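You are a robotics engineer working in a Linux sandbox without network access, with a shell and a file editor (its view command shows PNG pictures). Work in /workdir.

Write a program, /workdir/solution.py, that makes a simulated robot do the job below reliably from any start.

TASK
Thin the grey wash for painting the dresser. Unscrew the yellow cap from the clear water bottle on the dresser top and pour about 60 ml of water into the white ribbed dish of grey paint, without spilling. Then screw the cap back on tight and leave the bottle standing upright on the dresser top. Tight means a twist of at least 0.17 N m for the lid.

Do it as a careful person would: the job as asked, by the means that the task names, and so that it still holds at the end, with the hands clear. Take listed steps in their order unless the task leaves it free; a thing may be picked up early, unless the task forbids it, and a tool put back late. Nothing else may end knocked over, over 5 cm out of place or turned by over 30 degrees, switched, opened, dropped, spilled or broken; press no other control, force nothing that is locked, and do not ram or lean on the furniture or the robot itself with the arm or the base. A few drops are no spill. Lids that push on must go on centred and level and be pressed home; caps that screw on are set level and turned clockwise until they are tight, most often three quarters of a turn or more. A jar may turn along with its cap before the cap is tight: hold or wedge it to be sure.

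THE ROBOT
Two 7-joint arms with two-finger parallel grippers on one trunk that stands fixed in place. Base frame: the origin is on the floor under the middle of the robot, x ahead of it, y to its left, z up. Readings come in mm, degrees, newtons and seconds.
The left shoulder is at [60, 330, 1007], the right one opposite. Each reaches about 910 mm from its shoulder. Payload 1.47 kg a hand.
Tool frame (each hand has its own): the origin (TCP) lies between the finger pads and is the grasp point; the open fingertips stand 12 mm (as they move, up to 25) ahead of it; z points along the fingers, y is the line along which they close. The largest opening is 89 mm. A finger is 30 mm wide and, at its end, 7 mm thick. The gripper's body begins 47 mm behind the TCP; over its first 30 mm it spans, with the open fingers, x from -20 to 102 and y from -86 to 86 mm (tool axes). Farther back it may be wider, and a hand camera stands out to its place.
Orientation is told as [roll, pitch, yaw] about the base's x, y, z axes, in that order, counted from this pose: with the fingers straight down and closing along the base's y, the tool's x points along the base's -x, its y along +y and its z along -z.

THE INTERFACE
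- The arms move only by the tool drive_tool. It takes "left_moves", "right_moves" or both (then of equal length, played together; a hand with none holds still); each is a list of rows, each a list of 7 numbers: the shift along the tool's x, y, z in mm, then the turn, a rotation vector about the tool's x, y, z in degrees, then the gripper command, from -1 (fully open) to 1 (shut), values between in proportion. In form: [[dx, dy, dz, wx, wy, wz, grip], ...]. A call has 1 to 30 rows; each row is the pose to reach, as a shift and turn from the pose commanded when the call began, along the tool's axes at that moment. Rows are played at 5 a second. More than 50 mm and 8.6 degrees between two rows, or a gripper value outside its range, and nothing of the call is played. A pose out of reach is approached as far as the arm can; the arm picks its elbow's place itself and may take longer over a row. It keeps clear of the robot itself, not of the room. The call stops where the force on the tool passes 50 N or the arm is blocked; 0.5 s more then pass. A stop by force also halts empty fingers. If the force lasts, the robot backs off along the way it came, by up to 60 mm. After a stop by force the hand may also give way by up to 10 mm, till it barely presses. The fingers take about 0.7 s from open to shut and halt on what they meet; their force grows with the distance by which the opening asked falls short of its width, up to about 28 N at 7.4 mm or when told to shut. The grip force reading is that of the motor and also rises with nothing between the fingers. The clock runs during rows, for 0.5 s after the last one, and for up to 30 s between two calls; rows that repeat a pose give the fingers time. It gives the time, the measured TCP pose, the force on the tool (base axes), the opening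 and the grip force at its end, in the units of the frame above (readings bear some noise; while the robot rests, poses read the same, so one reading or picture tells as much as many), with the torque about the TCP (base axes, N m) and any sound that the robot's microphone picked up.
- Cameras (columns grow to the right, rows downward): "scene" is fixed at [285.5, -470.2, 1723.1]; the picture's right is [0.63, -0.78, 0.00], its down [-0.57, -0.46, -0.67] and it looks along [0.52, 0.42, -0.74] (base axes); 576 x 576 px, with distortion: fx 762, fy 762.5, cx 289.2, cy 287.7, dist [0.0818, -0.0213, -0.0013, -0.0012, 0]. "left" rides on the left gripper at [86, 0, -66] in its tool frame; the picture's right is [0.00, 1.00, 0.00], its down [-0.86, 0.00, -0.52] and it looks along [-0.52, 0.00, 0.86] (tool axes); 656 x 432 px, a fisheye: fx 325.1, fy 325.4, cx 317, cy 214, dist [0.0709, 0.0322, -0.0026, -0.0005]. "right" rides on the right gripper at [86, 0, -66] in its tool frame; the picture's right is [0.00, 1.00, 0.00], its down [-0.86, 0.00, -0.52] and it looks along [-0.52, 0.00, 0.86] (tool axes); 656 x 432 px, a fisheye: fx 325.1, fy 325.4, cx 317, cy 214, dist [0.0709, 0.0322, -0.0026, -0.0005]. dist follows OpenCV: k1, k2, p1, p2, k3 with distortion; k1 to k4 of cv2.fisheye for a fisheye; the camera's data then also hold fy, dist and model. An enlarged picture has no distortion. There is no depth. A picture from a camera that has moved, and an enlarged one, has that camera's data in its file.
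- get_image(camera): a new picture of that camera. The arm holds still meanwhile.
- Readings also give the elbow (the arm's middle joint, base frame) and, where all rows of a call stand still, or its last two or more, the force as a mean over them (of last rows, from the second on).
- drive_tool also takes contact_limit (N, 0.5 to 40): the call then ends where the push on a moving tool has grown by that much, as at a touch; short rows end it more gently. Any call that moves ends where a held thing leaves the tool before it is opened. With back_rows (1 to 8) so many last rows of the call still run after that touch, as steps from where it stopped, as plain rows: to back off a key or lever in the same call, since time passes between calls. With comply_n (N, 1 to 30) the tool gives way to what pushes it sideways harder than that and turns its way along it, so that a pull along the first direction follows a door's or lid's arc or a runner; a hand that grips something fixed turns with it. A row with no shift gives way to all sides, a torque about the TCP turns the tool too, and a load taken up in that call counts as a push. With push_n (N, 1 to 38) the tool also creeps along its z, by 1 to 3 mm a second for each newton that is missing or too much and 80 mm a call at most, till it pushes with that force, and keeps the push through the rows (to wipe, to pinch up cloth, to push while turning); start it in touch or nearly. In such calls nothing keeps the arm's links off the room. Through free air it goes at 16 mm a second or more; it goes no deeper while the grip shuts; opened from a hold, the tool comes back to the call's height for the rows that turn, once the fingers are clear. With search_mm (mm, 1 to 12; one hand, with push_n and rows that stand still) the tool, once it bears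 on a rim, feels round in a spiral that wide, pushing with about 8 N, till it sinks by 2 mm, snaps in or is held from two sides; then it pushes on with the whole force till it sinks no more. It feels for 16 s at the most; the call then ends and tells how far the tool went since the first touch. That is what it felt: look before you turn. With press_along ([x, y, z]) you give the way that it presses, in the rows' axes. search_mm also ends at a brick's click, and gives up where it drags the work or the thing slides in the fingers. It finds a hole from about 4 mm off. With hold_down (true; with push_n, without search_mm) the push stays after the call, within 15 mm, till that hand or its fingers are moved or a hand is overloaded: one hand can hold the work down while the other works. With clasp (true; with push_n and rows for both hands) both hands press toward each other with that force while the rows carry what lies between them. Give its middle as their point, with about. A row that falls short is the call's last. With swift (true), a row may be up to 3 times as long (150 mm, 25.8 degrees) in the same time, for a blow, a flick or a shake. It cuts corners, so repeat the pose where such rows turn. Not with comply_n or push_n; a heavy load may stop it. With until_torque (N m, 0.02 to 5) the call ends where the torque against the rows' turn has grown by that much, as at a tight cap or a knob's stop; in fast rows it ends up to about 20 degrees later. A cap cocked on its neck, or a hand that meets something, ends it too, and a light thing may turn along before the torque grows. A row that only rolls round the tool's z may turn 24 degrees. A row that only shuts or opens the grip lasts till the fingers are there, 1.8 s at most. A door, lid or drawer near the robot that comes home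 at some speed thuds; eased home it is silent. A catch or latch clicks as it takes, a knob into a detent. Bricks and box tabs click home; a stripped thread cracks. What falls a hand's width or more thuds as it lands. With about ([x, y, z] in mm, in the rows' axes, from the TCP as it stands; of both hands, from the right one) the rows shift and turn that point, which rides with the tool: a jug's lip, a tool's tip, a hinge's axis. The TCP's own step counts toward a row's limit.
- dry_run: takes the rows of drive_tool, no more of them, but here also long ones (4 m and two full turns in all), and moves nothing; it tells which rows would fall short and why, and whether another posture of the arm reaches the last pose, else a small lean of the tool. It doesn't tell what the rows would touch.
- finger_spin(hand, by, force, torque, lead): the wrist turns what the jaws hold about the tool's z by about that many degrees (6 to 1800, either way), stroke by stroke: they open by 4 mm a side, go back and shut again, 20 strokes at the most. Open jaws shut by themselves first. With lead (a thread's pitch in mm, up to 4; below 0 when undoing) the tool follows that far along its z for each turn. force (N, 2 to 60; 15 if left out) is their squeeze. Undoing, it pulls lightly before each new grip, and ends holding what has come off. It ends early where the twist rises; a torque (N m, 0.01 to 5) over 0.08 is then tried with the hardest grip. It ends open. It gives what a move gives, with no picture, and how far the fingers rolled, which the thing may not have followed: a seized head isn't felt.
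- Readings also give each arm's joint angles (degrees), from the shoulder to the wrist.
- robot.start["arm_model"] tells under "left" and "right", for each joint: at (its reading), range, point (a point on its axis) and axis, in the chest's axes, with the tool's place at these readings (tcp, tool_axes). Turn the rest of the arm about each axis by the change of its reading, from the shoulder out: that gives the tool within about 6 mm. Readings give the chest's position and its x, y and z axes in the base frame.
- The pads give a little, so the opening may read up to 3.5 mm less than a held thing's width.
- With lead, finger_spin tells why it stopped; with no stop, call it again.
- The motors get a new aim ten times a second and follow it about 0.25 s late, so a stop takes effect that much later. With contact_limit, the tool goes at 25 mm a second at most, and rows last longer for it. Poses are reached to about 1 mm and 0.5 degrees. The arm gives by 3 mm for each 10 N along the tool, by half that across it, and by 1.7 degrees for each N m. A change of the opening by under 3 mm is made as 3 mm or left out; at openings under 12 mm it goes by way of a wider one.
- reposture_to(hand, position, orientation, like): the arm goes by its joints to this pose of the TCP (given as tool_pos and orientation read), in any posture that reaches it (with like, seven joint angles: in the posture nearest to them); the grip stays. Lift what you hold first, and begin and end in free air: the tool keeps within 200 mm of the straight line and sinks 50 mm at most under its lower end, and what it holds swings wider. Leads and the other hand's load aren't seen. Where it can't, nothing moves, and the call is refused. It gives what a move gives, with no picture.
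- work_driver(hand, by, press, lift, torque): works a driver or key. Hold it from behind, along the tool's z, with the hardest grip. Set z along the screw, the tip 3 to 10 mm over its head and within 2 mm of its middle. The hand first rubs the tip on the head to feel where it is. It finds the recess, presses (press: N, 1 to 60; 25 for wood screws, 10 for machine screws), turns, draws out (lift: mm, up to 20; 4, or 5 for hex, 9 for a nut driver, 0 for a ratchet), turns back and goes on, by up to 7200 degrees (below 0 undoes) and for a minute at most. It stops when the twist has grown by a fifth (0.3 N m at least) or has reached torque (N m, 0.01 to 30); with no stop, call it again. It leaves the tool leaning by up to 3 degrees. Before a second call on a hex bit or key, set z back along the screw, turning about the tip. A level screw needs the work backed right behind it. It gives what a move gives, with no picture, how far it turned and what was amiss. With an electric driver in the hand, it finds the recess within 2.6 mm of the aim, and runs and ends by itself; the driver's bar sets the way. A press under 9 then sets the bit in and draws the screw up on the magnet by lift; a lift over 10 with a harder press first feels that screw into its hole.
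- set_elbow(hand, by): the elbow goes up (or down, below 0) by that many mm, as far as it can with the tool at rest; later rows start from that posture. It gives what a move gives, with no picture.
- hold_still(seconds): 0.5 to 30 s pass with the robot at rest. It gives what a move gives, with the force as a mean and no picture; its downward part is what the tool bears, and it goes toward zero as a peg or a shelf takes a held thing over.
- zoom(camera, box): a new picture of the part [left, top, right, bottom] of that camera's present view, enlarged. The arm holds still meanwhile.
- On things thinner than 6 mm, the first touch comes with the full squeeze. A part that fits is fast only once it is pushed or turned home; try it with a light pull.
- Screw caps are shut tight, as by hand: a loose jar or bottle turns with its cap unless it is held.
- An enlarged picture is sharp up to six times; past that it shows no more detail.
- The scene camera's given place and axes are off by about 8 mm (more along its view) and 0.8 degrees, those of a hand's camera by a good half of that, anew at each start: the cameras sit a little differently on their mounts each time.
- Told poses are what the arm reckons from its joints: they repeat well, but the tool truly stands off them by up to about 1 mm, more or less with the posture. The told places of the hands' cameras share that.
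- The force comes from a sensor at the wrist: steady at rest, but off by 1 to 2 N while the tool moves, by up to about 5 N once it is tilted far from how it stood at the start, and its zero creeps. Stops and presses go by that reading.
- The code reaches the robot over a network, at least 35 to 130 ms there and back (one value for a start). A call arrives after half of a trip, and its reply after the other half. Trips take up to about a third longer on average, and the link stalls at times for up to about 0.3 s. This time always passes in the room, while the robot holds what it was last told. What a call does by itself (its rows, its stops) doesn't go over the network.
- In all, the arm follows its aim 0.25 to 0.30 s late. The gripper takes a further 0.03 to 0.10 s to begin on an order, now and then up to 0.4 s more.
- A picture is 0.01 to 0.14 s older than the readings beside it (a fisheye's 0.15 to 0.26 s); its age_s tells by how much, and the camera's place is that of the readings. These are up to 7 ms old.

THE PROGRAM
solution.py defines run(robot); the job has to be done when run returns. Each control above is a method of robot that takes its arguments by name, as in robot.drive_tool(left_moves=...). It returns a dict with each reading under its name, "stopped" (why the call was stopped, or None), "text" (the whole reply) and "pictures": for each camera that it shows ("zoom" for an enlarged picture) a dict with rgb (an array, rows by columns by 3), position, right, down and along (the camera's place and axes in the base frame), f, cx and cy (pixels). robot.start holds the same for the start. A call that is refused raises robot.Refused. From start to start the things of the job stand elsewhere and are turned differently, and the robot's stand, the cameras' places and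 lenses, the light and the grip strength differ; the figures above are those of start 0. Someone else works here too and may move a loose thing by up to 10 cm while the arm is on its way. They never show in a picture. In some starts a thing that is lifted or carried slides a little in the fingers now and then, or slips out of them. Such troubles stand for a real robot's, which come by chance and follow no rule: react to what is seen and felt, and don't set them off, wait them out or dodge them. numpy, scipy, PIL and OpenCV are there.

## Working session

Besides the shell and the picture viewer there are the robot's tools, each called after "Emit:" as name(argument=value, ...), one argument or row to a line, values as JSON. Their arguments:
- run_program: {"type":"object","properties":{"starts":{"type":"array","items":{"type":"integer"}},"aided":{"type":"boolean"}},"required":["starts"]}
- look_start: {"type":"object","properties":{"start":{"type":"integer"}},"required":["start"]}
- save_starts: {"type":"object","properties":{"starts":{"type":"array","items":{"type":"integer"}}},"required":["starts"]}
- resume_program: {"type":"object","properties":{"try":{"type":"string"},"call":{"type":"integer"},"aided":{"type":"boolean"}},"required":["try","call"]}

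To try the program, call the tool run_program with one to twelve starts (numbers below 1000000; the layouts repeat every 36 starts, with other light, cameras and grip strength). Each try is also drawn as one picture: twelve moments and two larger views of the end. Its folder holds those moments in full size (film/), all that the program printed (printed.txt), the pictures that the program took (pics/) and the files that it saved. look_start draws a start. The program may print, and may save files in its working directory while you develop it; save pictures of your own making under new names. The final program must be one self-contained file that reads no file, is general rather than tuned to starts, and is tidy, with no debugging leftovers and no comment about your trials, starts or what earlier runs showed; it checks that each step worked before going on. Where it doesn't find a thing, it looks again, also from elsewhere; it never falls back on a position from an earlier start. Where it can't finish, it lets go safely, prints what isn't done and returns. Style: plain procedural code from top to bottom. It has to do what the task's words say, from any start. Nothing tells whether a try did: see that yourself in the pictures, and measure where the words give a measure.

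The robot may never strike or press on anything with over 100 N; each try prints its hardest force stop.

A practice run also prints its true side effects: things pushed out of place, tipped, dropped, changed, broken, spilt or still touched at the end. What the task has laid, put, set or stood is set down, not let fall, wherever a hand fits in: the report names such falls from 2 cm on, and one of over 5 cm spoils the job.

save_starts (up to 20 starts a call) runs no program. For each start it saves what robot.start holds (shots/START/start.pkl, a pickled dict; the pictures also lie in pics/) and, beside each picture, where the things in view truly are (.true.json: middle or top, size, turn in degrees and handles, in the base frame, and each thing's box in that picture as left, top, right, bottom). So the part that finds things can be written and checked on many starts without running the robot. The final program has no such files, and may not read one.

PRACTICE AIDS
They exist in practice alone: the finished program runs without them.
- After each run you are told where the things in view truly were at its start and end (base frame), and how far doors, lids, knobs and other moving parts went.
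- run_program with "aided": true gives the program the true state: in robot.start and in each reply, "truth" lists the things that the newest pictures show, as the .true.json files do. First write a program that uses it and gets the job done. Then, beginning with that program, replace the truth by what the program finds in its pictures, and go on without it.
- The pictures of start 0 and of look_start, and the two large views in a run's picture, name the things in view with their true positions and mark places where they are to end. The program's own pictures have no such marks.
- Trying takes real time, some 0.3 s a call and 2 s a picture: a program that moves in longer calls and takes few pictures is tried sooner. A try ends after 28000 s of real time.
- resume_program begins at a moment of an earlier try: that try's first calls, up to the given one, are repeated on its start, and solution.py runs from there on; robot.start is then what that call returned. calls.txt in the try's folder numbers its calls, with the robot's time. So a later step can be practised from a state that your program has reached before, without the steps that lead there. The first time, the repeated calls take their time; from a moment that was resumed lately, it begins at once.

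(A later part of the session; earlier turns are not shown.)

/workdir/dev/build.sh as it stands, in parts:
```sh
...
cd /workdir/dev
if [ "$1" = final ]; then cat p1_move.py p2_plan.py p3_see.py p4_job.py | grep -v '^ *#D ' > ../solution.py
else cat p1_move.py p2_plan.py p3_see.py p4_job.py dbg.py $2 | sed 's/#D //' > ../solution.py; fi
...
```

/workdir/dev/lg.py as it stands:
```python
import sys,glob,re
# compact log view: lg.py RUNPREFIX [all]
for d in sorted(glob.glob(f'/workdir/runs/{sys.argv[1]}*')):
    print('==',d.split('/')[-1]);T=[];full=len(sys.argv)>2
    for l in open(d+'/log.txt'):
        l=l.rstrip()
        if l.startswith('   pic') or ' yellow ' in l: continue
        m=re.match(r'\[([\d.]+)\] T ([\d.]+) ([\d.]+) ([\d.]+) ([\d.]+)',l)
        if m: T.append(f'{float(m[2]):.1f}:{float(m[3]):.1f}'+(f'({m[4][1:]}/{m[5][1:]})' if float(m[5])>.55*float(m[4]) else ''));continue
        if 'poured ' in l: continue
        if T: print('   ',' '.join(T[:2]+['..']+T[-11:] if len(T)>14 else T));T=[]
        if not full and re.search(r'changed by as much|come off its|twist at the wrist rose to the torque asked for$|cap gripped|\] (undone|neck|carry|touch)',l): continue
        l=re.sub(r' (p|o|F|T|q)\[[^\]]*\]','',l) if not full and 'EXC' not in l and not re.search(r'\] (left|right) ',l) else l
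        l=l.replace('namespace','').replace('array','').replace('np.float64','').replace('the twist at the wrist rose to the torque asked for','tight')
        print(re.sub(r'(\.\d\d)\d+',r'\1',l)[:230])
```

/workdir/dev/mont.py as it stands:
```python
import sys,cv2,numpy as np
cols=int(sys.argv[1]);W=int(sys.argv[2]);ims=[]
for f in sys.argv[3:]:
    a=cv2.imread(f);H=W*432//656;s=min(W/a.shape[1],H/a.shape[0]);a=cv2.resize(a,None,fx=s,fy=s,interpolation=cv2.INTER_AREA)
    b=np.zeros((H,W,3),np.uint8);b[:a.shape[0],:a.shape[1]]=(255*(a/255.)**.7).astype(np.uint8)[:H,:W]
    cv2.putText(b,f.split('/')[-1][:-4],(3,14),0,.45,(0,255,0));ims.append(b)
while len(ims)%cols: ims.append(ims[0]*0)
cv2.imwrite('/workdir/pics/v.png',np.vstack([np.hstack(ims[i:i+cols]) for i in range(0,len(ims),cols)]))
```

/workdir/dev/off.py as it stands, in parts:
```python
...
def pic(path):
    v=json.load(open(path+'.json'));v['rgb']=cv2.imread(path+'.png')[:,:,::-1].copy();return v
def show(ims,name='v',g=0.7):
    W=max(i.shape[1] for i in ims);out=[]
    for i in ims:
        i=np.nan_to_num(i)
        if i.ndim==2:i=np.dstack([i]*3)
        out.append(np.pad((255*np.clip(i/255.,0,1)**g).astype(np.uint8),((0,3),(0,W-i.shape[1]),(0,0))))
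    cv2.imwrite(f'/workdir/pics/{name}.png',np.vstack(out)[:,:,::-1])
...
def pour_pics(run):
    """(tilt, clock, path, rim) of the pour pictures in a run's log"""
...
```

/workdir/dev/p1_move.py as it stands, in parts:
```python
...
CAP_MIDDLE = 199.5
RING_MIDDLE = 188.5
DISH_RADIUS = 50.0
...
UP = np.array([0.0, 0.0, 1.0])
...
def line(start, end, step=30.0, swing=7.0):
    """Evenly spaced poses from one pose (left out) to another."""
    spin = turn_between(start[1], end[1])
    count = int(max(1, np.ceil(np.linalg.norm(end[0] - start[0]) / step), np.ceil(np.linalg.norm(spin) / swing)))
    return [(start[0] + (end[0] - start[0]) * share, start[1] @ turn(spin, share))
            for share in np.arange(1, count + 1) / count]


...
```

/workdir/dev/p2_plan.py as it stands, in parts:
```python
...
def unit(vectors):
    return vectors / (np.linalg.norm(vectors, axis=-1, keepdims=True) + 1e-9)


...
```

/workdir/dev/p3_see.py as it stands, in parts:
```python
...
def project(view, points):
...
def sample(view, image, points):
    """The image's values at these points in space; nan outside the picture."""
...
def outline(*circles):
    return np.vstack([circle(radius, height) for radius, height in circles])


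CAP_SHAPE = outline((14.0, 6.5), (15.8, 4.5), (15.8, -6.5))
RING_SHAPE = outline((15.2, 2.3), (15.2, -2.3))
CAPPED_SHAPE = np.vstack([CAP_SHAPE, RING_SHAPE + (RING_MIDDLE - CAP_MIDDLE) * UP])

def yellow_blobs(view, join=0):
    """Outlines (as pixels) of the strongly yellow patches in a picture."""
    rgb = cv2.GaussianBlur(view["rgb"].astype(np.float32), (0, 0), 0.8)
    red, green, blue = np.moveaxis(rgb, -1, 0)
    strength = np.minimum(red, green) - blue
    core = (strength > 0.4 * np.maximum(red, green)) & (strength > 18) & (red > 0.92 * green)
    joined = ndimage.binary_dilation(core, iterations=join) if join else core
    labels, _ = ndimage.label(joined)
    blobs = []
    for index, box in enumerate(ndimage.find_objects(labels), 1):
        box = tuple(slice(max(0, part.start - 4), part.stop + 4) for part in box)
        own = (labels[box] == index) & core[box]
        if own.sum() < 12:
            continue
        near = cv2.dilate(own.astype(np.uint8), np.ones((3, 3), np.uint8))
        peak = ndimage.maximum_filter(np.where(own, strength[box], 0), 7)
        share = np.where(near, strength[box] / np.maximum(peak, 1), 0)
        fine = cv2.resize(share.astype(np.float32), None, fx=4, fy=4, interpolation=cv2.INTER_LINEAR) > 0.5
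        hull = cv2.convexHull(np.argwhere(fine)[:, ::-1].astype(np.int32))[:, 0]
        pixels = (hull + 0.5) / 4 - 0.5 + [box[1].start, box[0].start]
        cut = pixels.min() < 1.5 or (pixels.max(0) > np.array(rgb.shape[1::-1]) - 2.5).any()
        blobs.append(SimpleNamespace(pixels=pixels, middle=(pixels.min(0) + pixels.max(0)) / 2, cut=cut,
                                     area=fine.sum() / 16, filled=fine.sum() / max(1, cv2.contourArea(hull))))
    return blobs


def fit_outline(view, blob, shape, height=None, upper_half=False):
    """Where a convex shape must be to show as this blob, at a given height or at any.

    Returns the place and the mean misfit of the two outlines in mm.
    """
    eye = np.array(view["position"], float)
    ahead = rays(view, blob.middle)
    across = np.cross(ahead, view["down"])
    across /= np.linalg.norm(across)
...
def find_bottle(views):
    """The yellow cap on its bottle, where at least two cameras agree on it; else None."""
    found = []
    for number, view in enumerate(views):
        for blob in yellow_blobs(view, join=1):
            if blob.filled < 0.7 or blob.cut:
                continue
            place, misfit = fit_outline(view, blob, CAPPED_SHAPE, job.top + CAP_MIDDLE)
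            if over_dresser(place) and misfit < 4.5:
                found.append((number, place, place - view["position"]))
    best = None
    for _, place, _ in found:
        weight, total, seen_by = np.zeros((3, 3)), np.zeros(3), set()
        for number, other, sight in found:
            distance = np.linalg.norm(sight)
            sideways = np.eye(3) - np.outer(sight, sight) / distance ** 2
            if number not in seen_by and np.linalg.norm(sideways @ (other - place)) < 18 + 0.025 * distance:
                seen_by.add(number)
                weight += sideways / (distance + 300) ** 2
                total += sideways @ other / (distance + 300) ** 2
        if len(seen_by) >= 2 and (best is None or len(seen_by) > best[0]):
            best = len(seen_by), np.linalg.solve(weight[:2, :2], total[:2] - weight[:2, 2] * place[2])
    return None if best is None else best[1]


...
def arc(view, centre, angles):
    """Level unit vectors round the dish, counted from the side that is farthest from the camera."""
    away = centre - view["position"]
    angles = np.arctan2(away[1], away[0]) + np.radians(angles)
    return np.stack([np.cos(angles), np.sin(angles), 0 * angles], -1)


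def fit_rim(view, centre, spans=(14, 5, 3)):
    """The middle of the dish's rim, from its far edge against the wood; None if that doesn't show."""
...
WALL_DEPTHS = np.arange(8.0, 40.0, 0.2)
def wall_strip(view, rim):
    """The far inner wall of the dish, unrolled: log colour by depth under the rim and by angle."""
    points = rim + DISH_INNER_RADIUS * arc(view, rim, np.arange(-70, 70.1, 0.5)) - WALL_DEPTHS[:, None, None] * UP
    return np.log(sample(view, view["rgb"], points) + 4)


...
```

```bash
cd /workdir/dev; sed -i "s/|twist at the wrist rose to the torque asked for\$|/|STOP.*twist at the wrist rose|/" lg.py; grep -hE 'spun|touch|undone' ../runs/014_start{34,2,0}/log.txt | cut -c1-260; grep -E 'yellow|pic' ../runs/014_start5/log.txt | head -12; tail -12 ../runs/014_start4/log.txt | head -6;  grep -B3 SLID ../runs/014_start0/log.txt ../runs/014_start2/log.txt; ls ../runs/014_start5/pics/*.png | head -9 | xargs -n1 basename | tr '\n' ' '
```

```text
[60.1] undone p[ 604.7  129.  1074.6] o[  0.1  -0.5 -45.1] F[0.6, 0.2, -0.3] T[-0.03, 0.09, 0.0] w31.2 q[ 30  22 -14  71   5  87 152] fingers rolled: -281.0 | strokes: 3 | stopped: it has come off its thread and is still held
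[144.2] touch True 3.8999999999998636 p[ 603.4  130.  1070.8] o[ -0.1  -0.2 -50.4] F[-0.6, -0.6, -0.9] T[-0.01, -0.06, 0.0] w30.7 q[ 34  22 -19  72   7  87 146]
[172.9] spun -0.3000000000001819 p[ 603.8  130.  1066.6] o[ -0.1  -0.2 141.4] F[0.1, -0.2, 0.0] T[0.04, 0.02, 0.01] w46.8 q[ 16  22   6  72  -2  86 -17] fingers rolled: 395.0 | strokes: 4 | stopped: the twist at the wrist rose to the torque asked for
[71.8] undone p[ 574.8  -36.3 1074.8] o[-0.3  0.1 14.8] F[-0.3, 0.4, -0.1] T[-0.05, -0.05, 0.0] w31.3 q[  14   27   24   65  -11   90 -159] fingers rolled: -291.0 | strokes: 3 | stopped: it has come off its thread and is still held
[170.4] touch False -3.0 p[ 574.9  -36.1 1065. ] o[ 0.  -0.4 -0.9] F[0.9, 0.1, 2.3] T[-0.04, -0.08, 0.02] w30.7 q[  10   27   29   68  -13   88 -142]
[188.2] spun -4.599999999999909 p[ 574.5  -36.  1062. ] o[  0.   -0.4 133.6] F[-0.4, 0.1, 0.0] T[-0.01, -0.06, 0.01] w45.5 q[31 25 -2 68  1 87 76] fingers rolled: 267.0 | strokes: 3 | stopped: the twist at the wrist rose to the torque asked for
[68.9] undone p[ 635.7 -202.8 1075.5] o[ -0.1   0.  -11.5] F[0.1, -0.2, -0.2] T[0.04, 0.01, 0.01] w30.8 q[   4   25   12   66   -5   89 -153] fingers rolled: -281.0 | strokes: 3 | stopped: it has come off its thread and is still held
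[166.2] touch True 3.2000000000000455 p[ 636.3 -202.7 1070. ] o[ -0.1  -0.2 -17.2] F[-0.7, -0.6, 0.6] T[0.05, -0.06, 0.03] w30.8 q[  -1   25   20   68   -8   88 -146]
[184.3] spun 0.40000000000009095 p[ 636.9 -203.4 1067.2] o[  0.    0.1 118.9] F[-0.3, 0.0, 0.1] T[0.0, -0.04, 0.0] w46.0 q[ 19  25 -10  68   4  88  71] fingers rolled: 260.0 | strokes: 3 | stopped: the twist at the wrist rose to the torque asked for
   pic 2 left water b [689.0, -61.0, 964.0] t0 lid [689.0, -61.0, 1063.0] t0 paint d [548.0, -13.0, 888.0] t0
   pic 3 right water b [689.0, -61.0, 964.0] t0 lid [689.0, -61.0, 1063.0] t0 paint d [548.0, -13.0, 888.0] t0
   pic 4 scene water b [689.0, -61.0, 964.0] t0 lid [689.0, -61.0, 1063.0] t0 paint d [548.0, -13.0, 888.0] t0
   pic 7 left water b [689.0, -61.0, 964.0] t0 lid [689.0, -61.0, 1063.0] t0 paint d [548.0, -13.0, 888.0] t0
[7.7] yellow [(array([9.9, 9.1, 0. ]), 0.33)]
   pic 9 left water b [689.0, -61.0, 964.0] t0 lid [689.0, -61.0, 1063.0] t0 paint d [548.0, -13.0, 888.0] t0
[10.0] yellow [(array([ 4.4, -6.3,  2.6]), 0.32)]
   pic 11 left water b [689.0, -61.0, 964.0] t0 lid [689.0, -61.0, 1063.0] t0 paint d [548.0, -13.0, 888.0] t0
[11.5] yellow [(array([ 0.4, -2.9,  2.1]), 1.2), (array([ 19.4, -30.2, -19.5]), 3.97)]
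   pic 13 left water b [689.0, -61.0, 964.0] t0 lid [689.0, -61.0, 1063.0] t0 paint d [548.0, -13.0, 888.0] t0
[13.0] yellow [(array([-8.8, 12.5,  2.2]), 0.13)]
   pic 20 left water b [689.0, -61.0, 964.0] t0 lid [689.0, -61.0, 1063.0] t0 paint d [548.0, -13.0, 888.0] t0
   pic 13 right water b [554.0, 110.0, 964.0] t0 lid [554.0, 110.0, 1063.0] t0 paint d [582.0, -20.0, 888.0] t0
[12.4] yellow [(array([-1. , -0.3, -4. ]), 0.16)]
   pic 20 left water b [555.0, 110.0, 964.0] t0 lid [555.0, 110.0, 1063.0] t0 paint d [582.0, -20.0, 888.0] t0
   pic 21 scene water b [555.0, 110.0, 964.0] t0 lid [555.0, 110.0, 1063.0] t0 paint d [582.0, -20.0, 888.0] t0
[20.4] dish now [563.8   9.4] was [586.6 -23.4]
[20.4] carry 16 32.0 12
../runs/014_start0/log.txt-[80.9] carry 15 15.0 8
../runs/014_start0/log.txt-   pic 48 left water b [722.0, -230.0, 979.0] t0 lid [611.0, -280.0, 1112.0] t0 paint d [829.0, -141.0, 888.0] t0
../runs/014_start0/log.txt-[83.6] yellow [(array([-6.2,  6.1,  2.2]), 1.99)]
../runs/014_start0/log.txt:[83.6] SLID [ -2.2   3.4 -15.3]
--
../runs/014_start0/log.txt-[83.6] dish now None was [ 822.3 -140.8]
../runs/014_start0/log.txt-   pic 52 left water b [749.0, -218.0, 982.0] t45 lid [611.0, -280.0, 1112.0] t0 paint d [829.0, -141.0, 888.0] t0
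../runs/014_start0/log.txt-[86.8] yellow [(array([ 7.7, -1.6,  1.4]), 0.29)]
../runs/014_start0/log.txt:[86.8] SLID [ 0.   0.2 -0.4]
--
../runs/014_start2/log.txt-[118.9]    poured 22.5 rate 3.7 left 9.55
../runs/014_start2/log.txt-   pic 100 left water b [800.0, 103.0, 967.0] t85 lid [580.0, -139.0, 1112.0] t0 paint d [883.0, 175.0, 888.0] t0
../runs/014_start2/log.txt-[119.8] yellow [(array([ 8.6, -3.9, -3.9]), 0.23)]
../runs/014_start2/log.txt:[119.8] SLID [-0.9  1.   2.9]
000_left.png 000_right.png 000_scene.png 002_left.png 003_right.png 004_scene.png 008_left.png 010_left.png 012_left.png 
```

View /workdir/runs/014_start4/film.png

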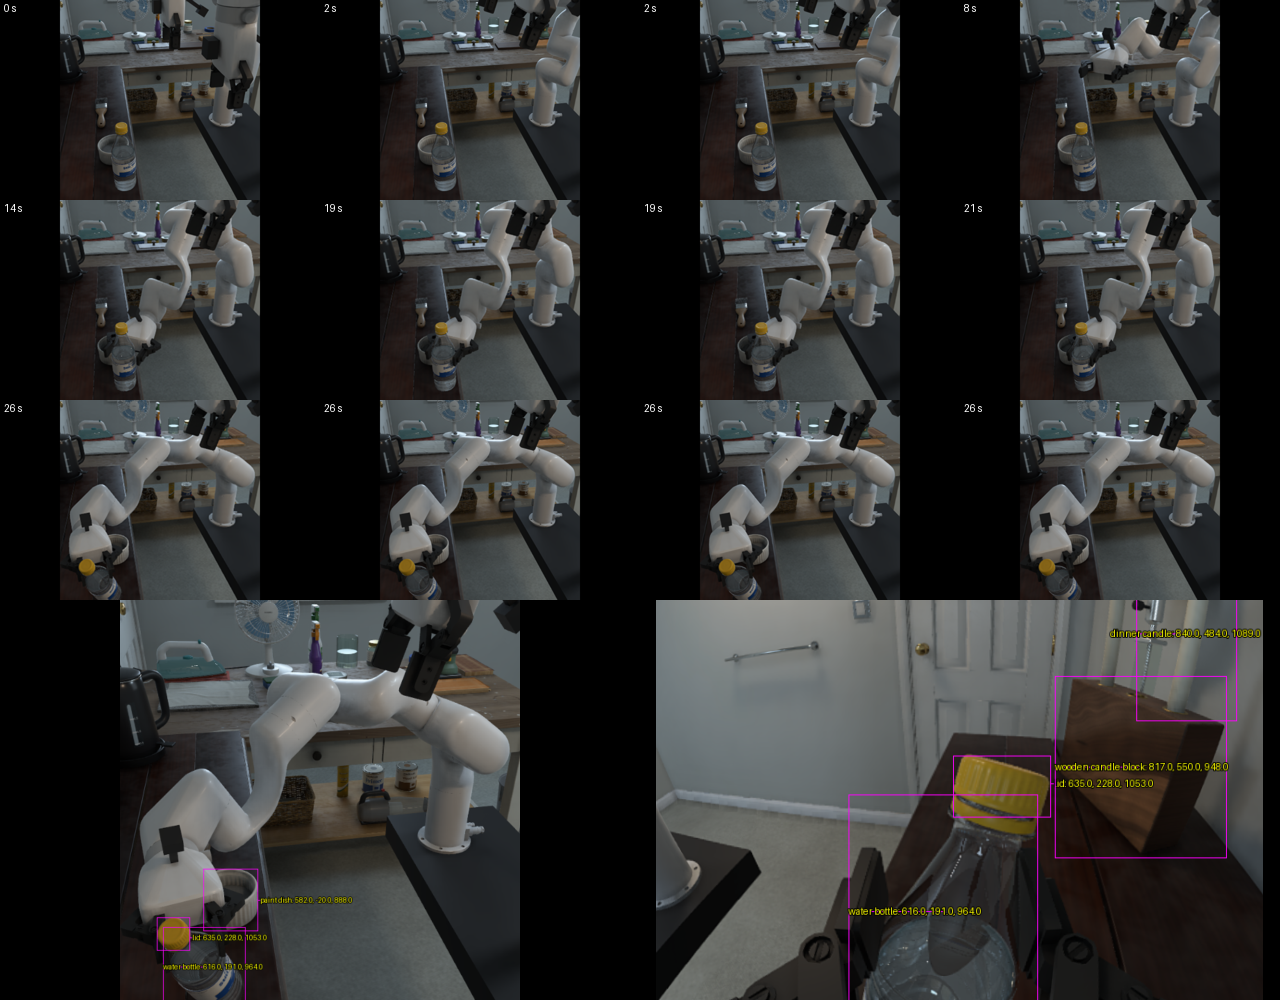

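```bash
cd /workdir/dev; cat >> off.py <<'E'
def run_pics(run):
    """call number -> picture path"""
    files=[f[:-4] for f in sorted(glob.glob(f'/workdir/runs/{run}/pics/*.png')) if '/000_' not in f]
    return dict(zip([int(m[1]) for m in (re.match(r'   pic (\d+)',l) for l in open(f'/workdir/runs/{run}/log.txt')) if m],files))
E
cat > vp.py <<'E'
# vp.py COLS W run:call ...
exec(open('/workdir/dev/off.py').read())
fs=[run_pics(a.split(':')[0])[int(a.split(':')[1])]+'.png' for a in sys.argv[3:]]
os.system(f'python /workdir/dev/mont.py {sys.argv[1]} {sys.argv[2]} '+' '.join(fs))
E
grep '   pic' ../runs/014_start2/log.txt | tail -4; python vp.py 2 656 014_start5:11 014_start0:48 014_start2:100 014_start4:20; cp ../pics/v.png ../pics/v2.png
cat > d2.py <<'E'
exec(open('off.py').read())
ims=[];L=pour_pics(sys.argv[1])
for k in eval(sys.argv[2]):
    t,c,p,rim=L[k];v=pic(p);rim=fit_rim(v,rim,(6,3))
    h=np.arange(6,42,.3);pts=rim+44*arc(v,rim,np.arange(-80,80,.25))-h[:,None,None]*UP
    a=sample(v,v['rgb'],pts);a=a/np.nanmedian(a)*260-130;a=np.nan_to_num(a);cv2.putText(a,f'{t:.1f} {rim}',(22,12),0,.45,(0,255,0))
    for d in (20,25,30,35): a[int((d-6)/.3),:12]=(255,255,0)
    ims.append(a)
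if len(ims)%2: ims.append(ims[0]*0)
n=len(ims)//2;show([np.hstack([ims[i],ims[i+n]]) for i in range(n)],g=1)
E
python d2.py 014_start2 '[0,-18,-17,-16,-15,-14,-13,-12,-10,-6,-2,-1]'
```

```text
   pic 116 left water b [806.0, 111.0, 973.0] t56 lid [580.0, -139.0, 1112.0] t0 paint d [883.0, 175.0, 888.0] t0
   pic 118 left water b [781.0, 91.0, 986.0] t0 lid [580.0, -139.0, 1112.0] t0 paint d [883.0, 175.0, 888.0] t0
   pic 126 right water b [575.0, -36.0, 964.0] t0 lid [579.0, -39.0, 1117.0] t1 paint d [883.0, 175.0, 888.0] t0
   pic 130 right water b [575.0, -36.0, 964.0] t0 lid [579.0, -39.0, 1117.0] t1 paint d [883.0, 175.0, 888.0] t0
```

View /workdir/pics/v2.png

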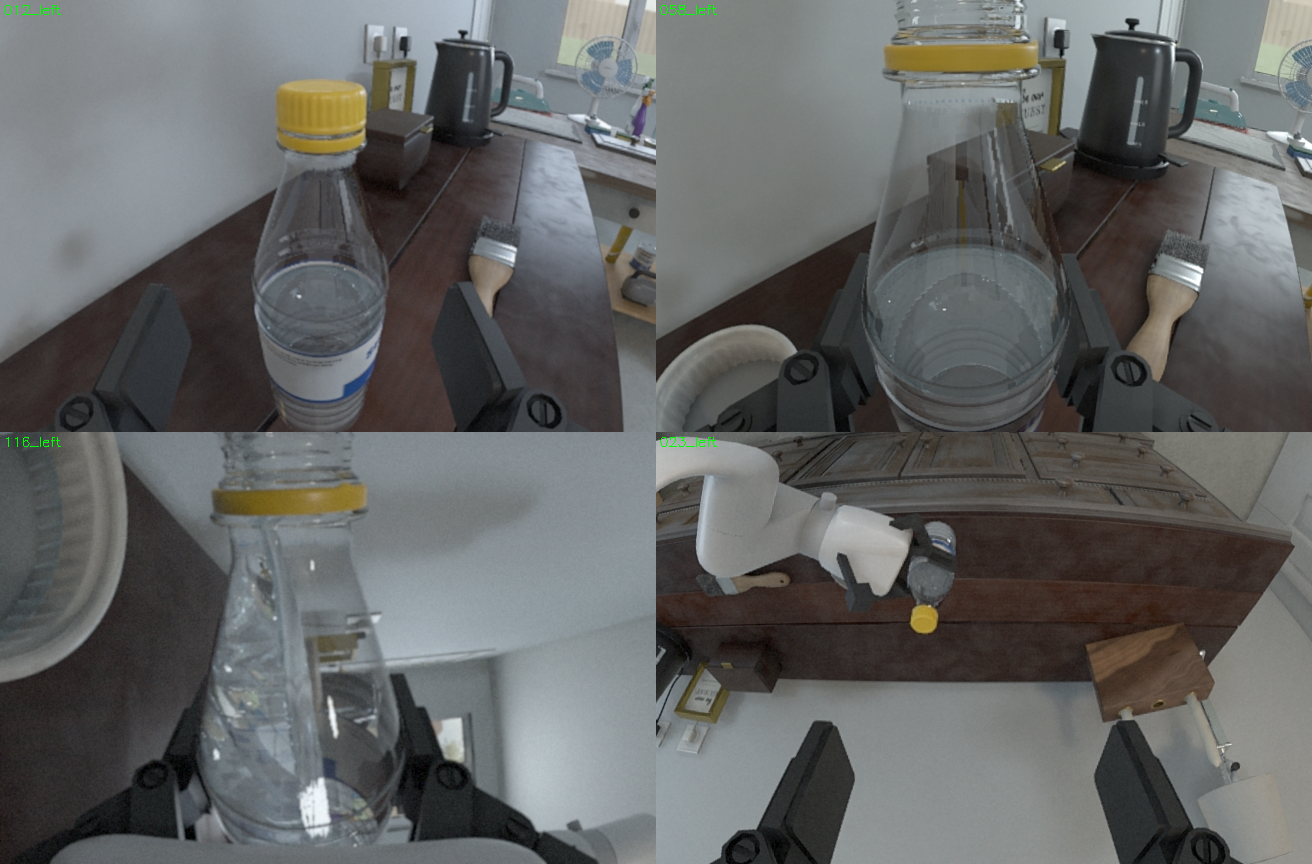

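View /workdir/pics/v.png

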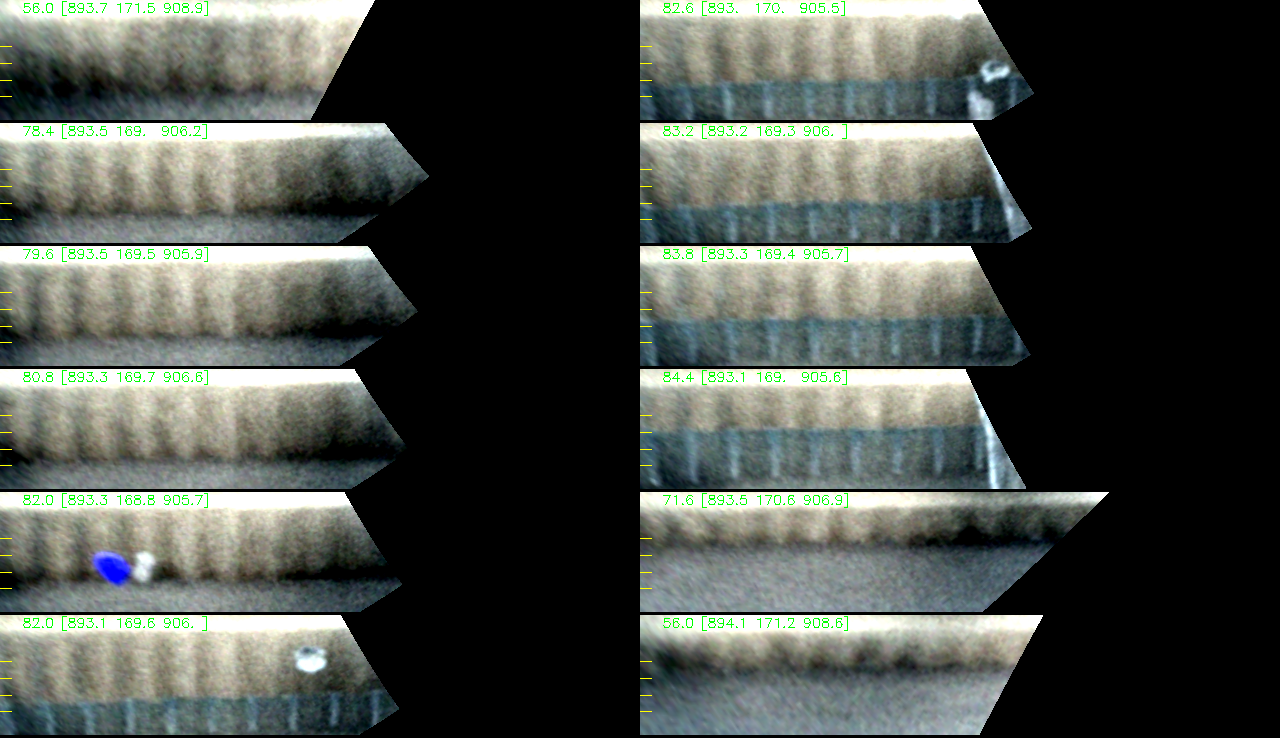

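```bash
cd /workdir/dev; python -c "import matplotlib" ; cat > d3.py <<'E'
exec(open('off.py').read())
def plot(curves,W=420,H=250,lo=-.75,hi=.25,title=''):
    im=np.full((H,W,3),255,np.uint8)
    for d in range(10,40,5): x=int((d-8)/32*W);cv2.line(im,(x,0),(x,H),(220,220,220));cv2.putText(im,str(d),(x,H-3),0,.35,(0,0,0))
    for y,c in curves:
        pts=np.stack([(WALL_DEPTHS-8)/32*W,(hi-y)/(hi-lo)*H],-1).astype(np.int32);cv2.polylines(im,[pts],False,c,1,cv2.LINE_AA)
    cv2.putText(im,title,(3,12),0,.4,(0,0,0));return im
rows=[]
for run in sys.argv[1:]:
    L=pour_pics(run);A=[];B=[];C=[]
    for k,(t,c,p,rim) in enumerate(L):
        if not(k==0 or k>len(L)-16): continue
        v=pic(p);rim=fit_rim(v,rim,(6,3));s=wall_strip(v,rim);s=s[:,np.isfinite(s).all((0,2))]
        s=ndimage.gaussian_filter(s,(1.5,2,0));s=s-s[25:40].mean(0);m=np.median(s,1)
        col=(255,0,0) if k==0 else (0,160,0) if k>=len(L)-2 else (0,0,255) if k%2 else (0,170,255)
        if col[2] and k%4>1: continue
        A.append((m.mean(1),col));B.append(((m[:,0]-m[:,2])*2,col));C.append((np.gradient(m.mean(1))*15-.2,col))
    rows.append(np.hstack([plot(A,title=run+' bright'),plot(B,title='2(R-B)'),plot(C,title='grad')]))
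show(rows,g=1)
E
python d3.py 013_start23 014_start2 014_start0 014_start34
```

```text
Traceback (most recent call last):
  File "<string>", line 1, in <module>
    import matplotlib
ModuleNotFoundError: No module named 'matplotlib'
```

View /workdir/pics/v.png

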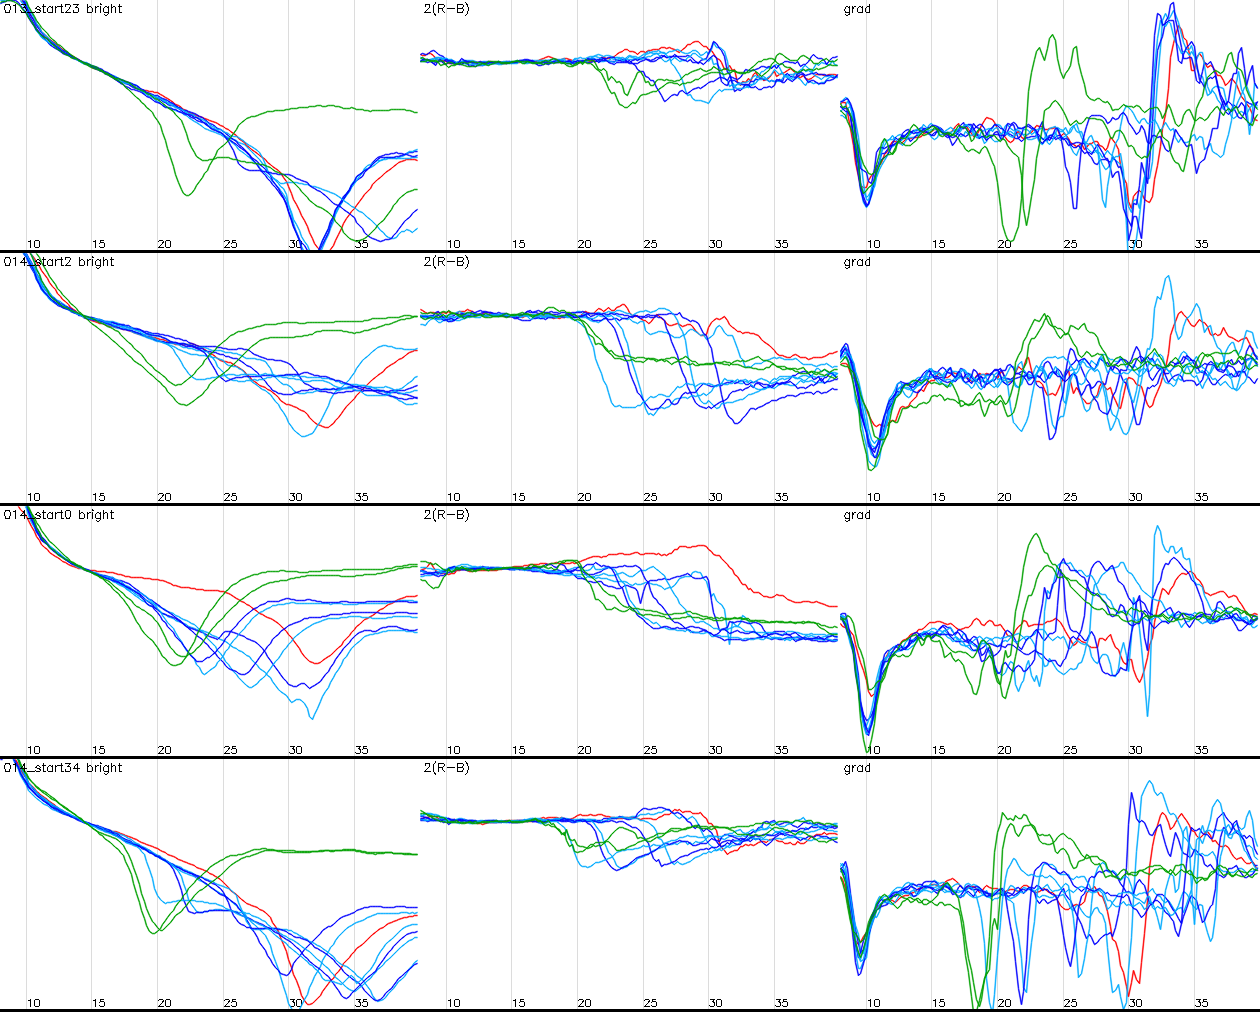

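```bash
cd /workdir/dev
cat > d4.py <<'E'
exec(open('off.py').read())
ims=[]
for a in sys.argv[1:]:
    run,c=a.split(':');v=pic(run_pics(run)[int(c)]);rgb=cv2.GaussianBlur(v['rgb'].astype(np.float32),(0,0),.8);r,g,b=np.moveaxis(rgb,-1,0)
    s=np.minimum(r,g)-b;core=(s>.4*np.maximum(r,g))&(s>18)&(r>.92*g)
    lab,_=ndimage.label(core);k=np.bincount(lab[core]).argmax();y,x=np.nonzero(lab==k);cy,cx=int(y.mean()),int(x.mean());w=np.s_[max(0,cy-80):cy+70,cx-105:cx+105]
    hue=np.where(core,(g-b)/np.maximum(r-b,1),0)
    H=cv2.applyColorMap(np.clip((hue-.6)/.45*255,0,255).astype(np.uint8),cv2.COLORMAP_JET)[...,::-1]*core[...,None]
    im=np.hstack([v['rgb'][w],H[w],np.dstack([s*core*2]*3)[w]]);ims.append(np.pad(im,((0,150-im.shape[0]),(0,630-im.shape[1]),(0,0))))
    print(a,np.percentile(hue[lab==k],[5,25,50,75,95])*100,np.percentile(s[lab==k],[5,50,95]))
n=len(ims)//2;show([np.hstack([ims[i],ims[i+n]]) for i in range(n)],g=1)
E
grep -E '   pic (2[0-9]|3[0-9]|1[23][0-9]) ' ../runs/014_start28/log.txt | cut -c1-18 | tr '\n' ' '; python d4.py 014_start5:11 014_start0:48 014_start2:100 014_start2:126 014_start2:130 014_start5:7 014_start4:13 014_start34:11
```

```text
   pic 20 left wat    pic 25 left wat    pic 29 left wat    pic 38 right wa    pic 39 left wat    pic 122 left wa 014_start5:11 [70.2 71.1 72.2 74.  76.3] [54.  76.7 86.7]
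014_start0:48 [70.5 71.8 72.5 73.3 74.8] [47.4 66.1 68.9]
014_start2:100 [69.2 71.1 72.1 73.  74.2] [28.1 53.3 63.5]
014_start2:126 [69.  71.4 72.6 73.3 74.3] [21.6 56.6 69.2]
014_start2:130 [67.  68.5 70.8 73.  75.1] [ 31.2  51.7 107.7]
014_start5:7 [70.5 73.3 75.3 76.1 77.3] [35.3 85.5 90.8]
014_start4:13 [70.9 73.  78.7 81.3 82.6] [56.4 86.7 99.6]
014_start34:11 [75.7 79.7 83.3 84.3 85.3] [52.1 82.5 92.9]
```

View /workdir/pics/v.png

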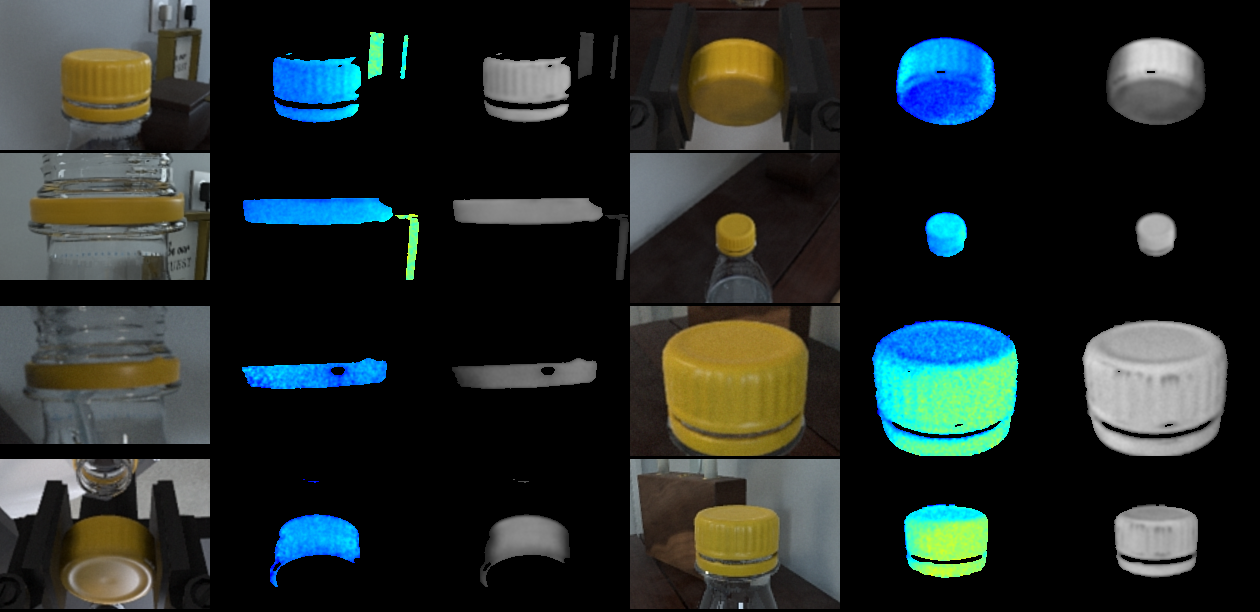

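```bash
cd /workdir/dev; python - <<'E'
s=open('p3_see.py').read()
i=s.index("def yellow_blobs");j=s.index("def fit_outline")
s=s[:i]+'''def yellow_blobs(view):
    """Outlines (as pixels) of the strongly yellow patches in a picture, with their glossy parts."""
    red, green, blue = np.moveaxis(cv2.GaussianBlur(view["rgb"].astype(np.float32), (0, 0), 0.8), -1, 0)
    strength = np.minimum(red, green) - blue
    hue = (green - blue) / np.maximum(red - blue, 1)
    purity = np.where((strength > 18) & (red > 0.92 * green), strength / np.maximum(red, 1), 0)
    labels, _ = ndimage.label(ndimage.binary_dilation(purity > 0.4, iterations=2))
    blobs = []
    for index, box in enumerate(ndimage.find_objects(labels), 1):
        box = tuple(slice(max(0, part.start - 14), part.stop + 14) for part in box)
        core = (labels[box] == index) & (purity[box] > 0.4)
        if core.sum() < 12:
            continue
        best = core & (strength[box] >= 0.6 * np.percentile(strength[box][core], 80))
        unlike = abs(hue[box] - np.median(hue[box][best]))
        alike = (core & (unlike < 0.07)) | ((purity[box] > 0.22) & (unlike < 0.14)
                                            & (strength[box] > 0.55 * np.median(strength[box][best])))
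        pieces, _ = ndimage.label(ndimage.binary_opening(alike, np.ones((2, 2))))
        own = np.isin(pieces, pieces[best]) & (pieces > 0)
        if own.sum() < 12:
            continue
        near = cv2.dilate(own.astype(np.uint8), np.ones((3, 3), np.uint8), iterations=2)
        peak = ndimage.maximum_filter(np.where(own, strength[box], 0), 7)
        share = np.where(near, strength[box] / np.maximum(peak, 1), 0)
        fine = cv2.resize(share.astype(np.float32), None, fx=4, fy=4, interpolation=cv2.INTER_LINEAR) > 0.5
        hull = cv2.convexHull(np.argwhere(fine)[:, ::-1].astype(np.int32))[:, 0]
        pixels = (hull + 0.5) / 4 - 0.5 + [box[1].start, box[0].start]
        cut = pixels.min() < 1.5 or (pixels.max(0) > np.array(red.shape[::-1]) - 2.5).any()
        blobs.append(SimpleNamespace(pixels=pixels, middle=(pixels.min(0) + pixels.max(0)) / 2, cut=cut,
                                     area=fine.sum() / 16, filled=fine.sum() / max(1, cv2.contourArea(hull))))
    return blobs


'''+s[j:]
s=s.replace("yellow_blobs(view, join=1)","yellow_blobs(view)")
open('p3_see.py','w').write(s)
E
cat > d5.py <<'E'
exec(open('off.py').read())
runs=[r.split('/')[-1] for r in sorted(glob.glob('/workdir/runs/01[234]_*'))]
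D=[]
for run in runs:
    P=run_pics(run);L=[l for l in open(f'/workdir/runs/{run}/log.txt') if l.startswith('   pic')][4:7];S=[]
    for l in L:
        v=pic(P[int(l.split()[1])]);t=np.array(eval(re.search(r'lid (\[.*?\])',l)[1]));t[2]=1062.5
        b=min(yellow_blobs(v),key=lambda b:np.linalg.norm(b.middle-project(v,t))-np.sqrt(b.area));S.append((v,b,t))
    D.append((run,S))
def ev(shape):
    out=[]
    for run,S in D:
        r=[]
        for v,b,t in S:
            p,m=fit_outline(v,b,shape);a=unit(np.array(v['along'])*[1,1,0]);r.append([(p-t)@a,(p-t)[2],m])
        out.append(r)
    return np.array(out)
o=ev(CAPPED_SHAPE)
for (run,_),r in zip(D,o): print(run,r[:,0],r[:,1],r[:,2]*10)
print(o.mean(0)[:,:2].T,o.mean(0)[:,2]*10)
def sh(x): return np.vstack([outline((x[0]-x[4],6.5),(x[0],6.5-x[4]),(x[0],-6.5)),outline((x[1],-8.5),(x[1],-x[2]))])
from scipy.optimize import minimize
def cost(x):
    o=ev(sh([x[0],x[1],x[2],0,x[3]]));return o[...,2].mean()*20+np.median(abs(o[:,0,0]-o[:,2,0]))*.5
r=minimize(cost,[15.4,15,13.3,1.8],method='Nelder-Mead',options=dict(maxfev=90,initial_simplex=np.array([15.4,15,13.3,1.8])+np.vstack([np.zeros(4),.5*np.eye(4)])));print(r.x*10,r.fun)
o=ev(sh([*r.x[:3],0,r.x[3]]));print(o.mean(0)[:,:2].T,o.mean(0)[:,2]*10)
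E
python d5.py; cat t1.py | head -20; python t1.py | tail -4
```

```text
012_start23 [15.2  9.7  8.1] [-6.9 -5.  -4.3] [1.3 1.5 1.6]
012_start28 [ 2.5 -1.8 -2.7] [3.2 2.7 4.3] [1.6 1.4 1.6]
013_start23 [15.5  9.6  8.1] [-4.8 -5.2 -4.5] [1.3 1.4 1.6]
013_start28 [ 3.1 -1.  -1.4] [4.2 4.  5.1] [1.8 1.3 1.5]
014_start0 [ 1.   1.4 -0.7] [3.9 4.  5.7] [ 4.7  2.3 11.5]
014_start2 [16.5 11.1  8.1] [4.5 4.7 5.2] [1.6 1.5 1.8]
014_start28 [ 2.3 -1.2 -2.6] [4.8 4.1 3.2] [1.8 1.3 1.5]
014_start34 [ 4.4  0.7 -1.3] [-6.7 -6.7 -6.7] [1.4 1.3 1.6]
014_start4 [4.5 1.9 1.3] [-3.7 -3.8 -4. ] [1.7 1.2 1.5]
014_start5 [ 3.3 -3.2 -5.9] [3.5 2.9 2.2] [1.8 1.3 1.4]
[[6.8 2.7 1.1]
 [0.2 0.2 0.6]] [1.9 1.5 2.6]
[151.1 152.9 123.2  16.3] 3.493235036906091
[[ 1.  -0.7 -0.5]
 [ 0.8  0.8  1.2]] [1.6 1.  1.7]
exec(open('off.py').read())
import time
ims=[]
for i in [k for k in range(36) if k not in (18,21,27)]:
    P,T=look(i);V=[P[c] for c in ('left','right','scene')];t=time.time()
    map_dresser(V[:2]);b=find_bottle(V);d=find_dish(V)
    tb,td=np.array(T['water bottle']['centre'][:2]),np.array(T['paint dish']['centre'][:2])
    xs,ys=np.arange(job.front+20,job.front+455,4.),np.arange(-500,550,4.);far=np.hypot(*np.meshgrid(xs-td[0],ys-td[1],indexing='ij'))>40
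    M=[dish_match(v,xs,ys) for v in V]
    print(i,job.front,None if b is None else b-tb,None if d is None else d-td,[round(float(m[~far].max()),2) for m in M],[round(float(m[far].max()),2) for m in M],round(time.time()-t,1))
    X,Y=np.meshgrid(np.arange(340,1060,4.),np.arange(-600,700,4.),indexing='ij')
    im=(255*(np.nan_to_num(sample(V[1],V[1]['rgb'],np.stack([X,Y,X*0+863],-1)))/255)**.6).astype(np.uint8);im[job.map.free==0,1]=200;im[int((job.front-340)/4),::3]=(255,0,0)
    if i%2==0: ims.append(im[::-1,::-1])
cv2.imwrite('../pics/v.png',np.vstack([np.hstack(ims[k:k+4]) for k in range(0,16,4)])[...,::-1])
0 504.0 [0.6 2.3] [0.2 6.2] [1.0, 0.81, 0.7] [0.53, 0.54, 0.59] 0.4Traceback (most recent call last):
  File "/workdir/dev/t1.py", line 12, in <module>
    im=(255*(np.nan_to_num(sample(V[1],V[1]['rgb'],np.stack([X,Y,X*0+863],-1)))/255)**.6).astype(np.uint8);im[job.map.free==0,1]=200;im[int((job.front-340)/4),::3]=(255,0,0)
                                                                                                              ^^^^^^^^^^^^
AttributeError: 'types.SimpleNamespace' object has no attribute 'free'
```

```bash
cd /workdir/dev; python - <<'E'
s=open('p3_see.py').read()
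s=s.replace('''CAP_SHAPE = outline((14.0, 6.5), (15.8, 4.5), (15.8, -6.5))
RING_SHAPE = outline((15.2, 2.3), (15.2, -2.3))''','''CAP_SHAPE = outline((13.6, 6.5), (15.2, 4.9), (15.2, -6.5))
RING_SHAPE = outline((15.3, 2.0), (15.3, -2.0))''')
open('p3_see.py','w').write(s)
s=open('p1_move.py').read()
s=s.replace("RING_MIDDLE = 188.5","RING_MIDDLE = 189.0")
open('p1_move.py','w').write(s)
E
cat > d6.py <<'E'
exec(open('off.py').read())
ims=[]
for a in sys.argv[1:]:
    run,c=a.split(':');v=pic(run_pics(run)[int(c)]);B=yellow_blobs(v);b=max(B,key=lambda b:b.area)
    im=cv2.resize(v['rgb'],None,fx=2,fy=2)
    for q in B: cv2.polylines(im,[(q.pixels*2+.5).round().astype(np.int32)],True,(0,255,0),1)
    cx,cy=(b.middle*2).astype(int);im=np.pad(im,((200,200),(220,220),(0,0)))[cy+60:cy+320,cx+10:cx+430];ims.append(im)
while len(ims)%3: ims.append(ims[0]*0)
show([np.hstack(ims[i:i+3]) for i in range(0,len(ims),3)])
E
grep -E '   pic' ../runs/014_start0/log.txt | sed -n 5,14p | cut -c1-16 | tr '\n' ' '; python d6.py 014_start0:9 014_start0:11 014_start0:13 014_start0:48 014_start2:100 014_start2:130
```

```text
   pic 9 left wa    pic 11 left w    pic 13 left w    pic 20 right     pic 30 right     pic 34 right     pic 44 left w    pic 45 right     pic 46 scene     pic 48 left w 
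```

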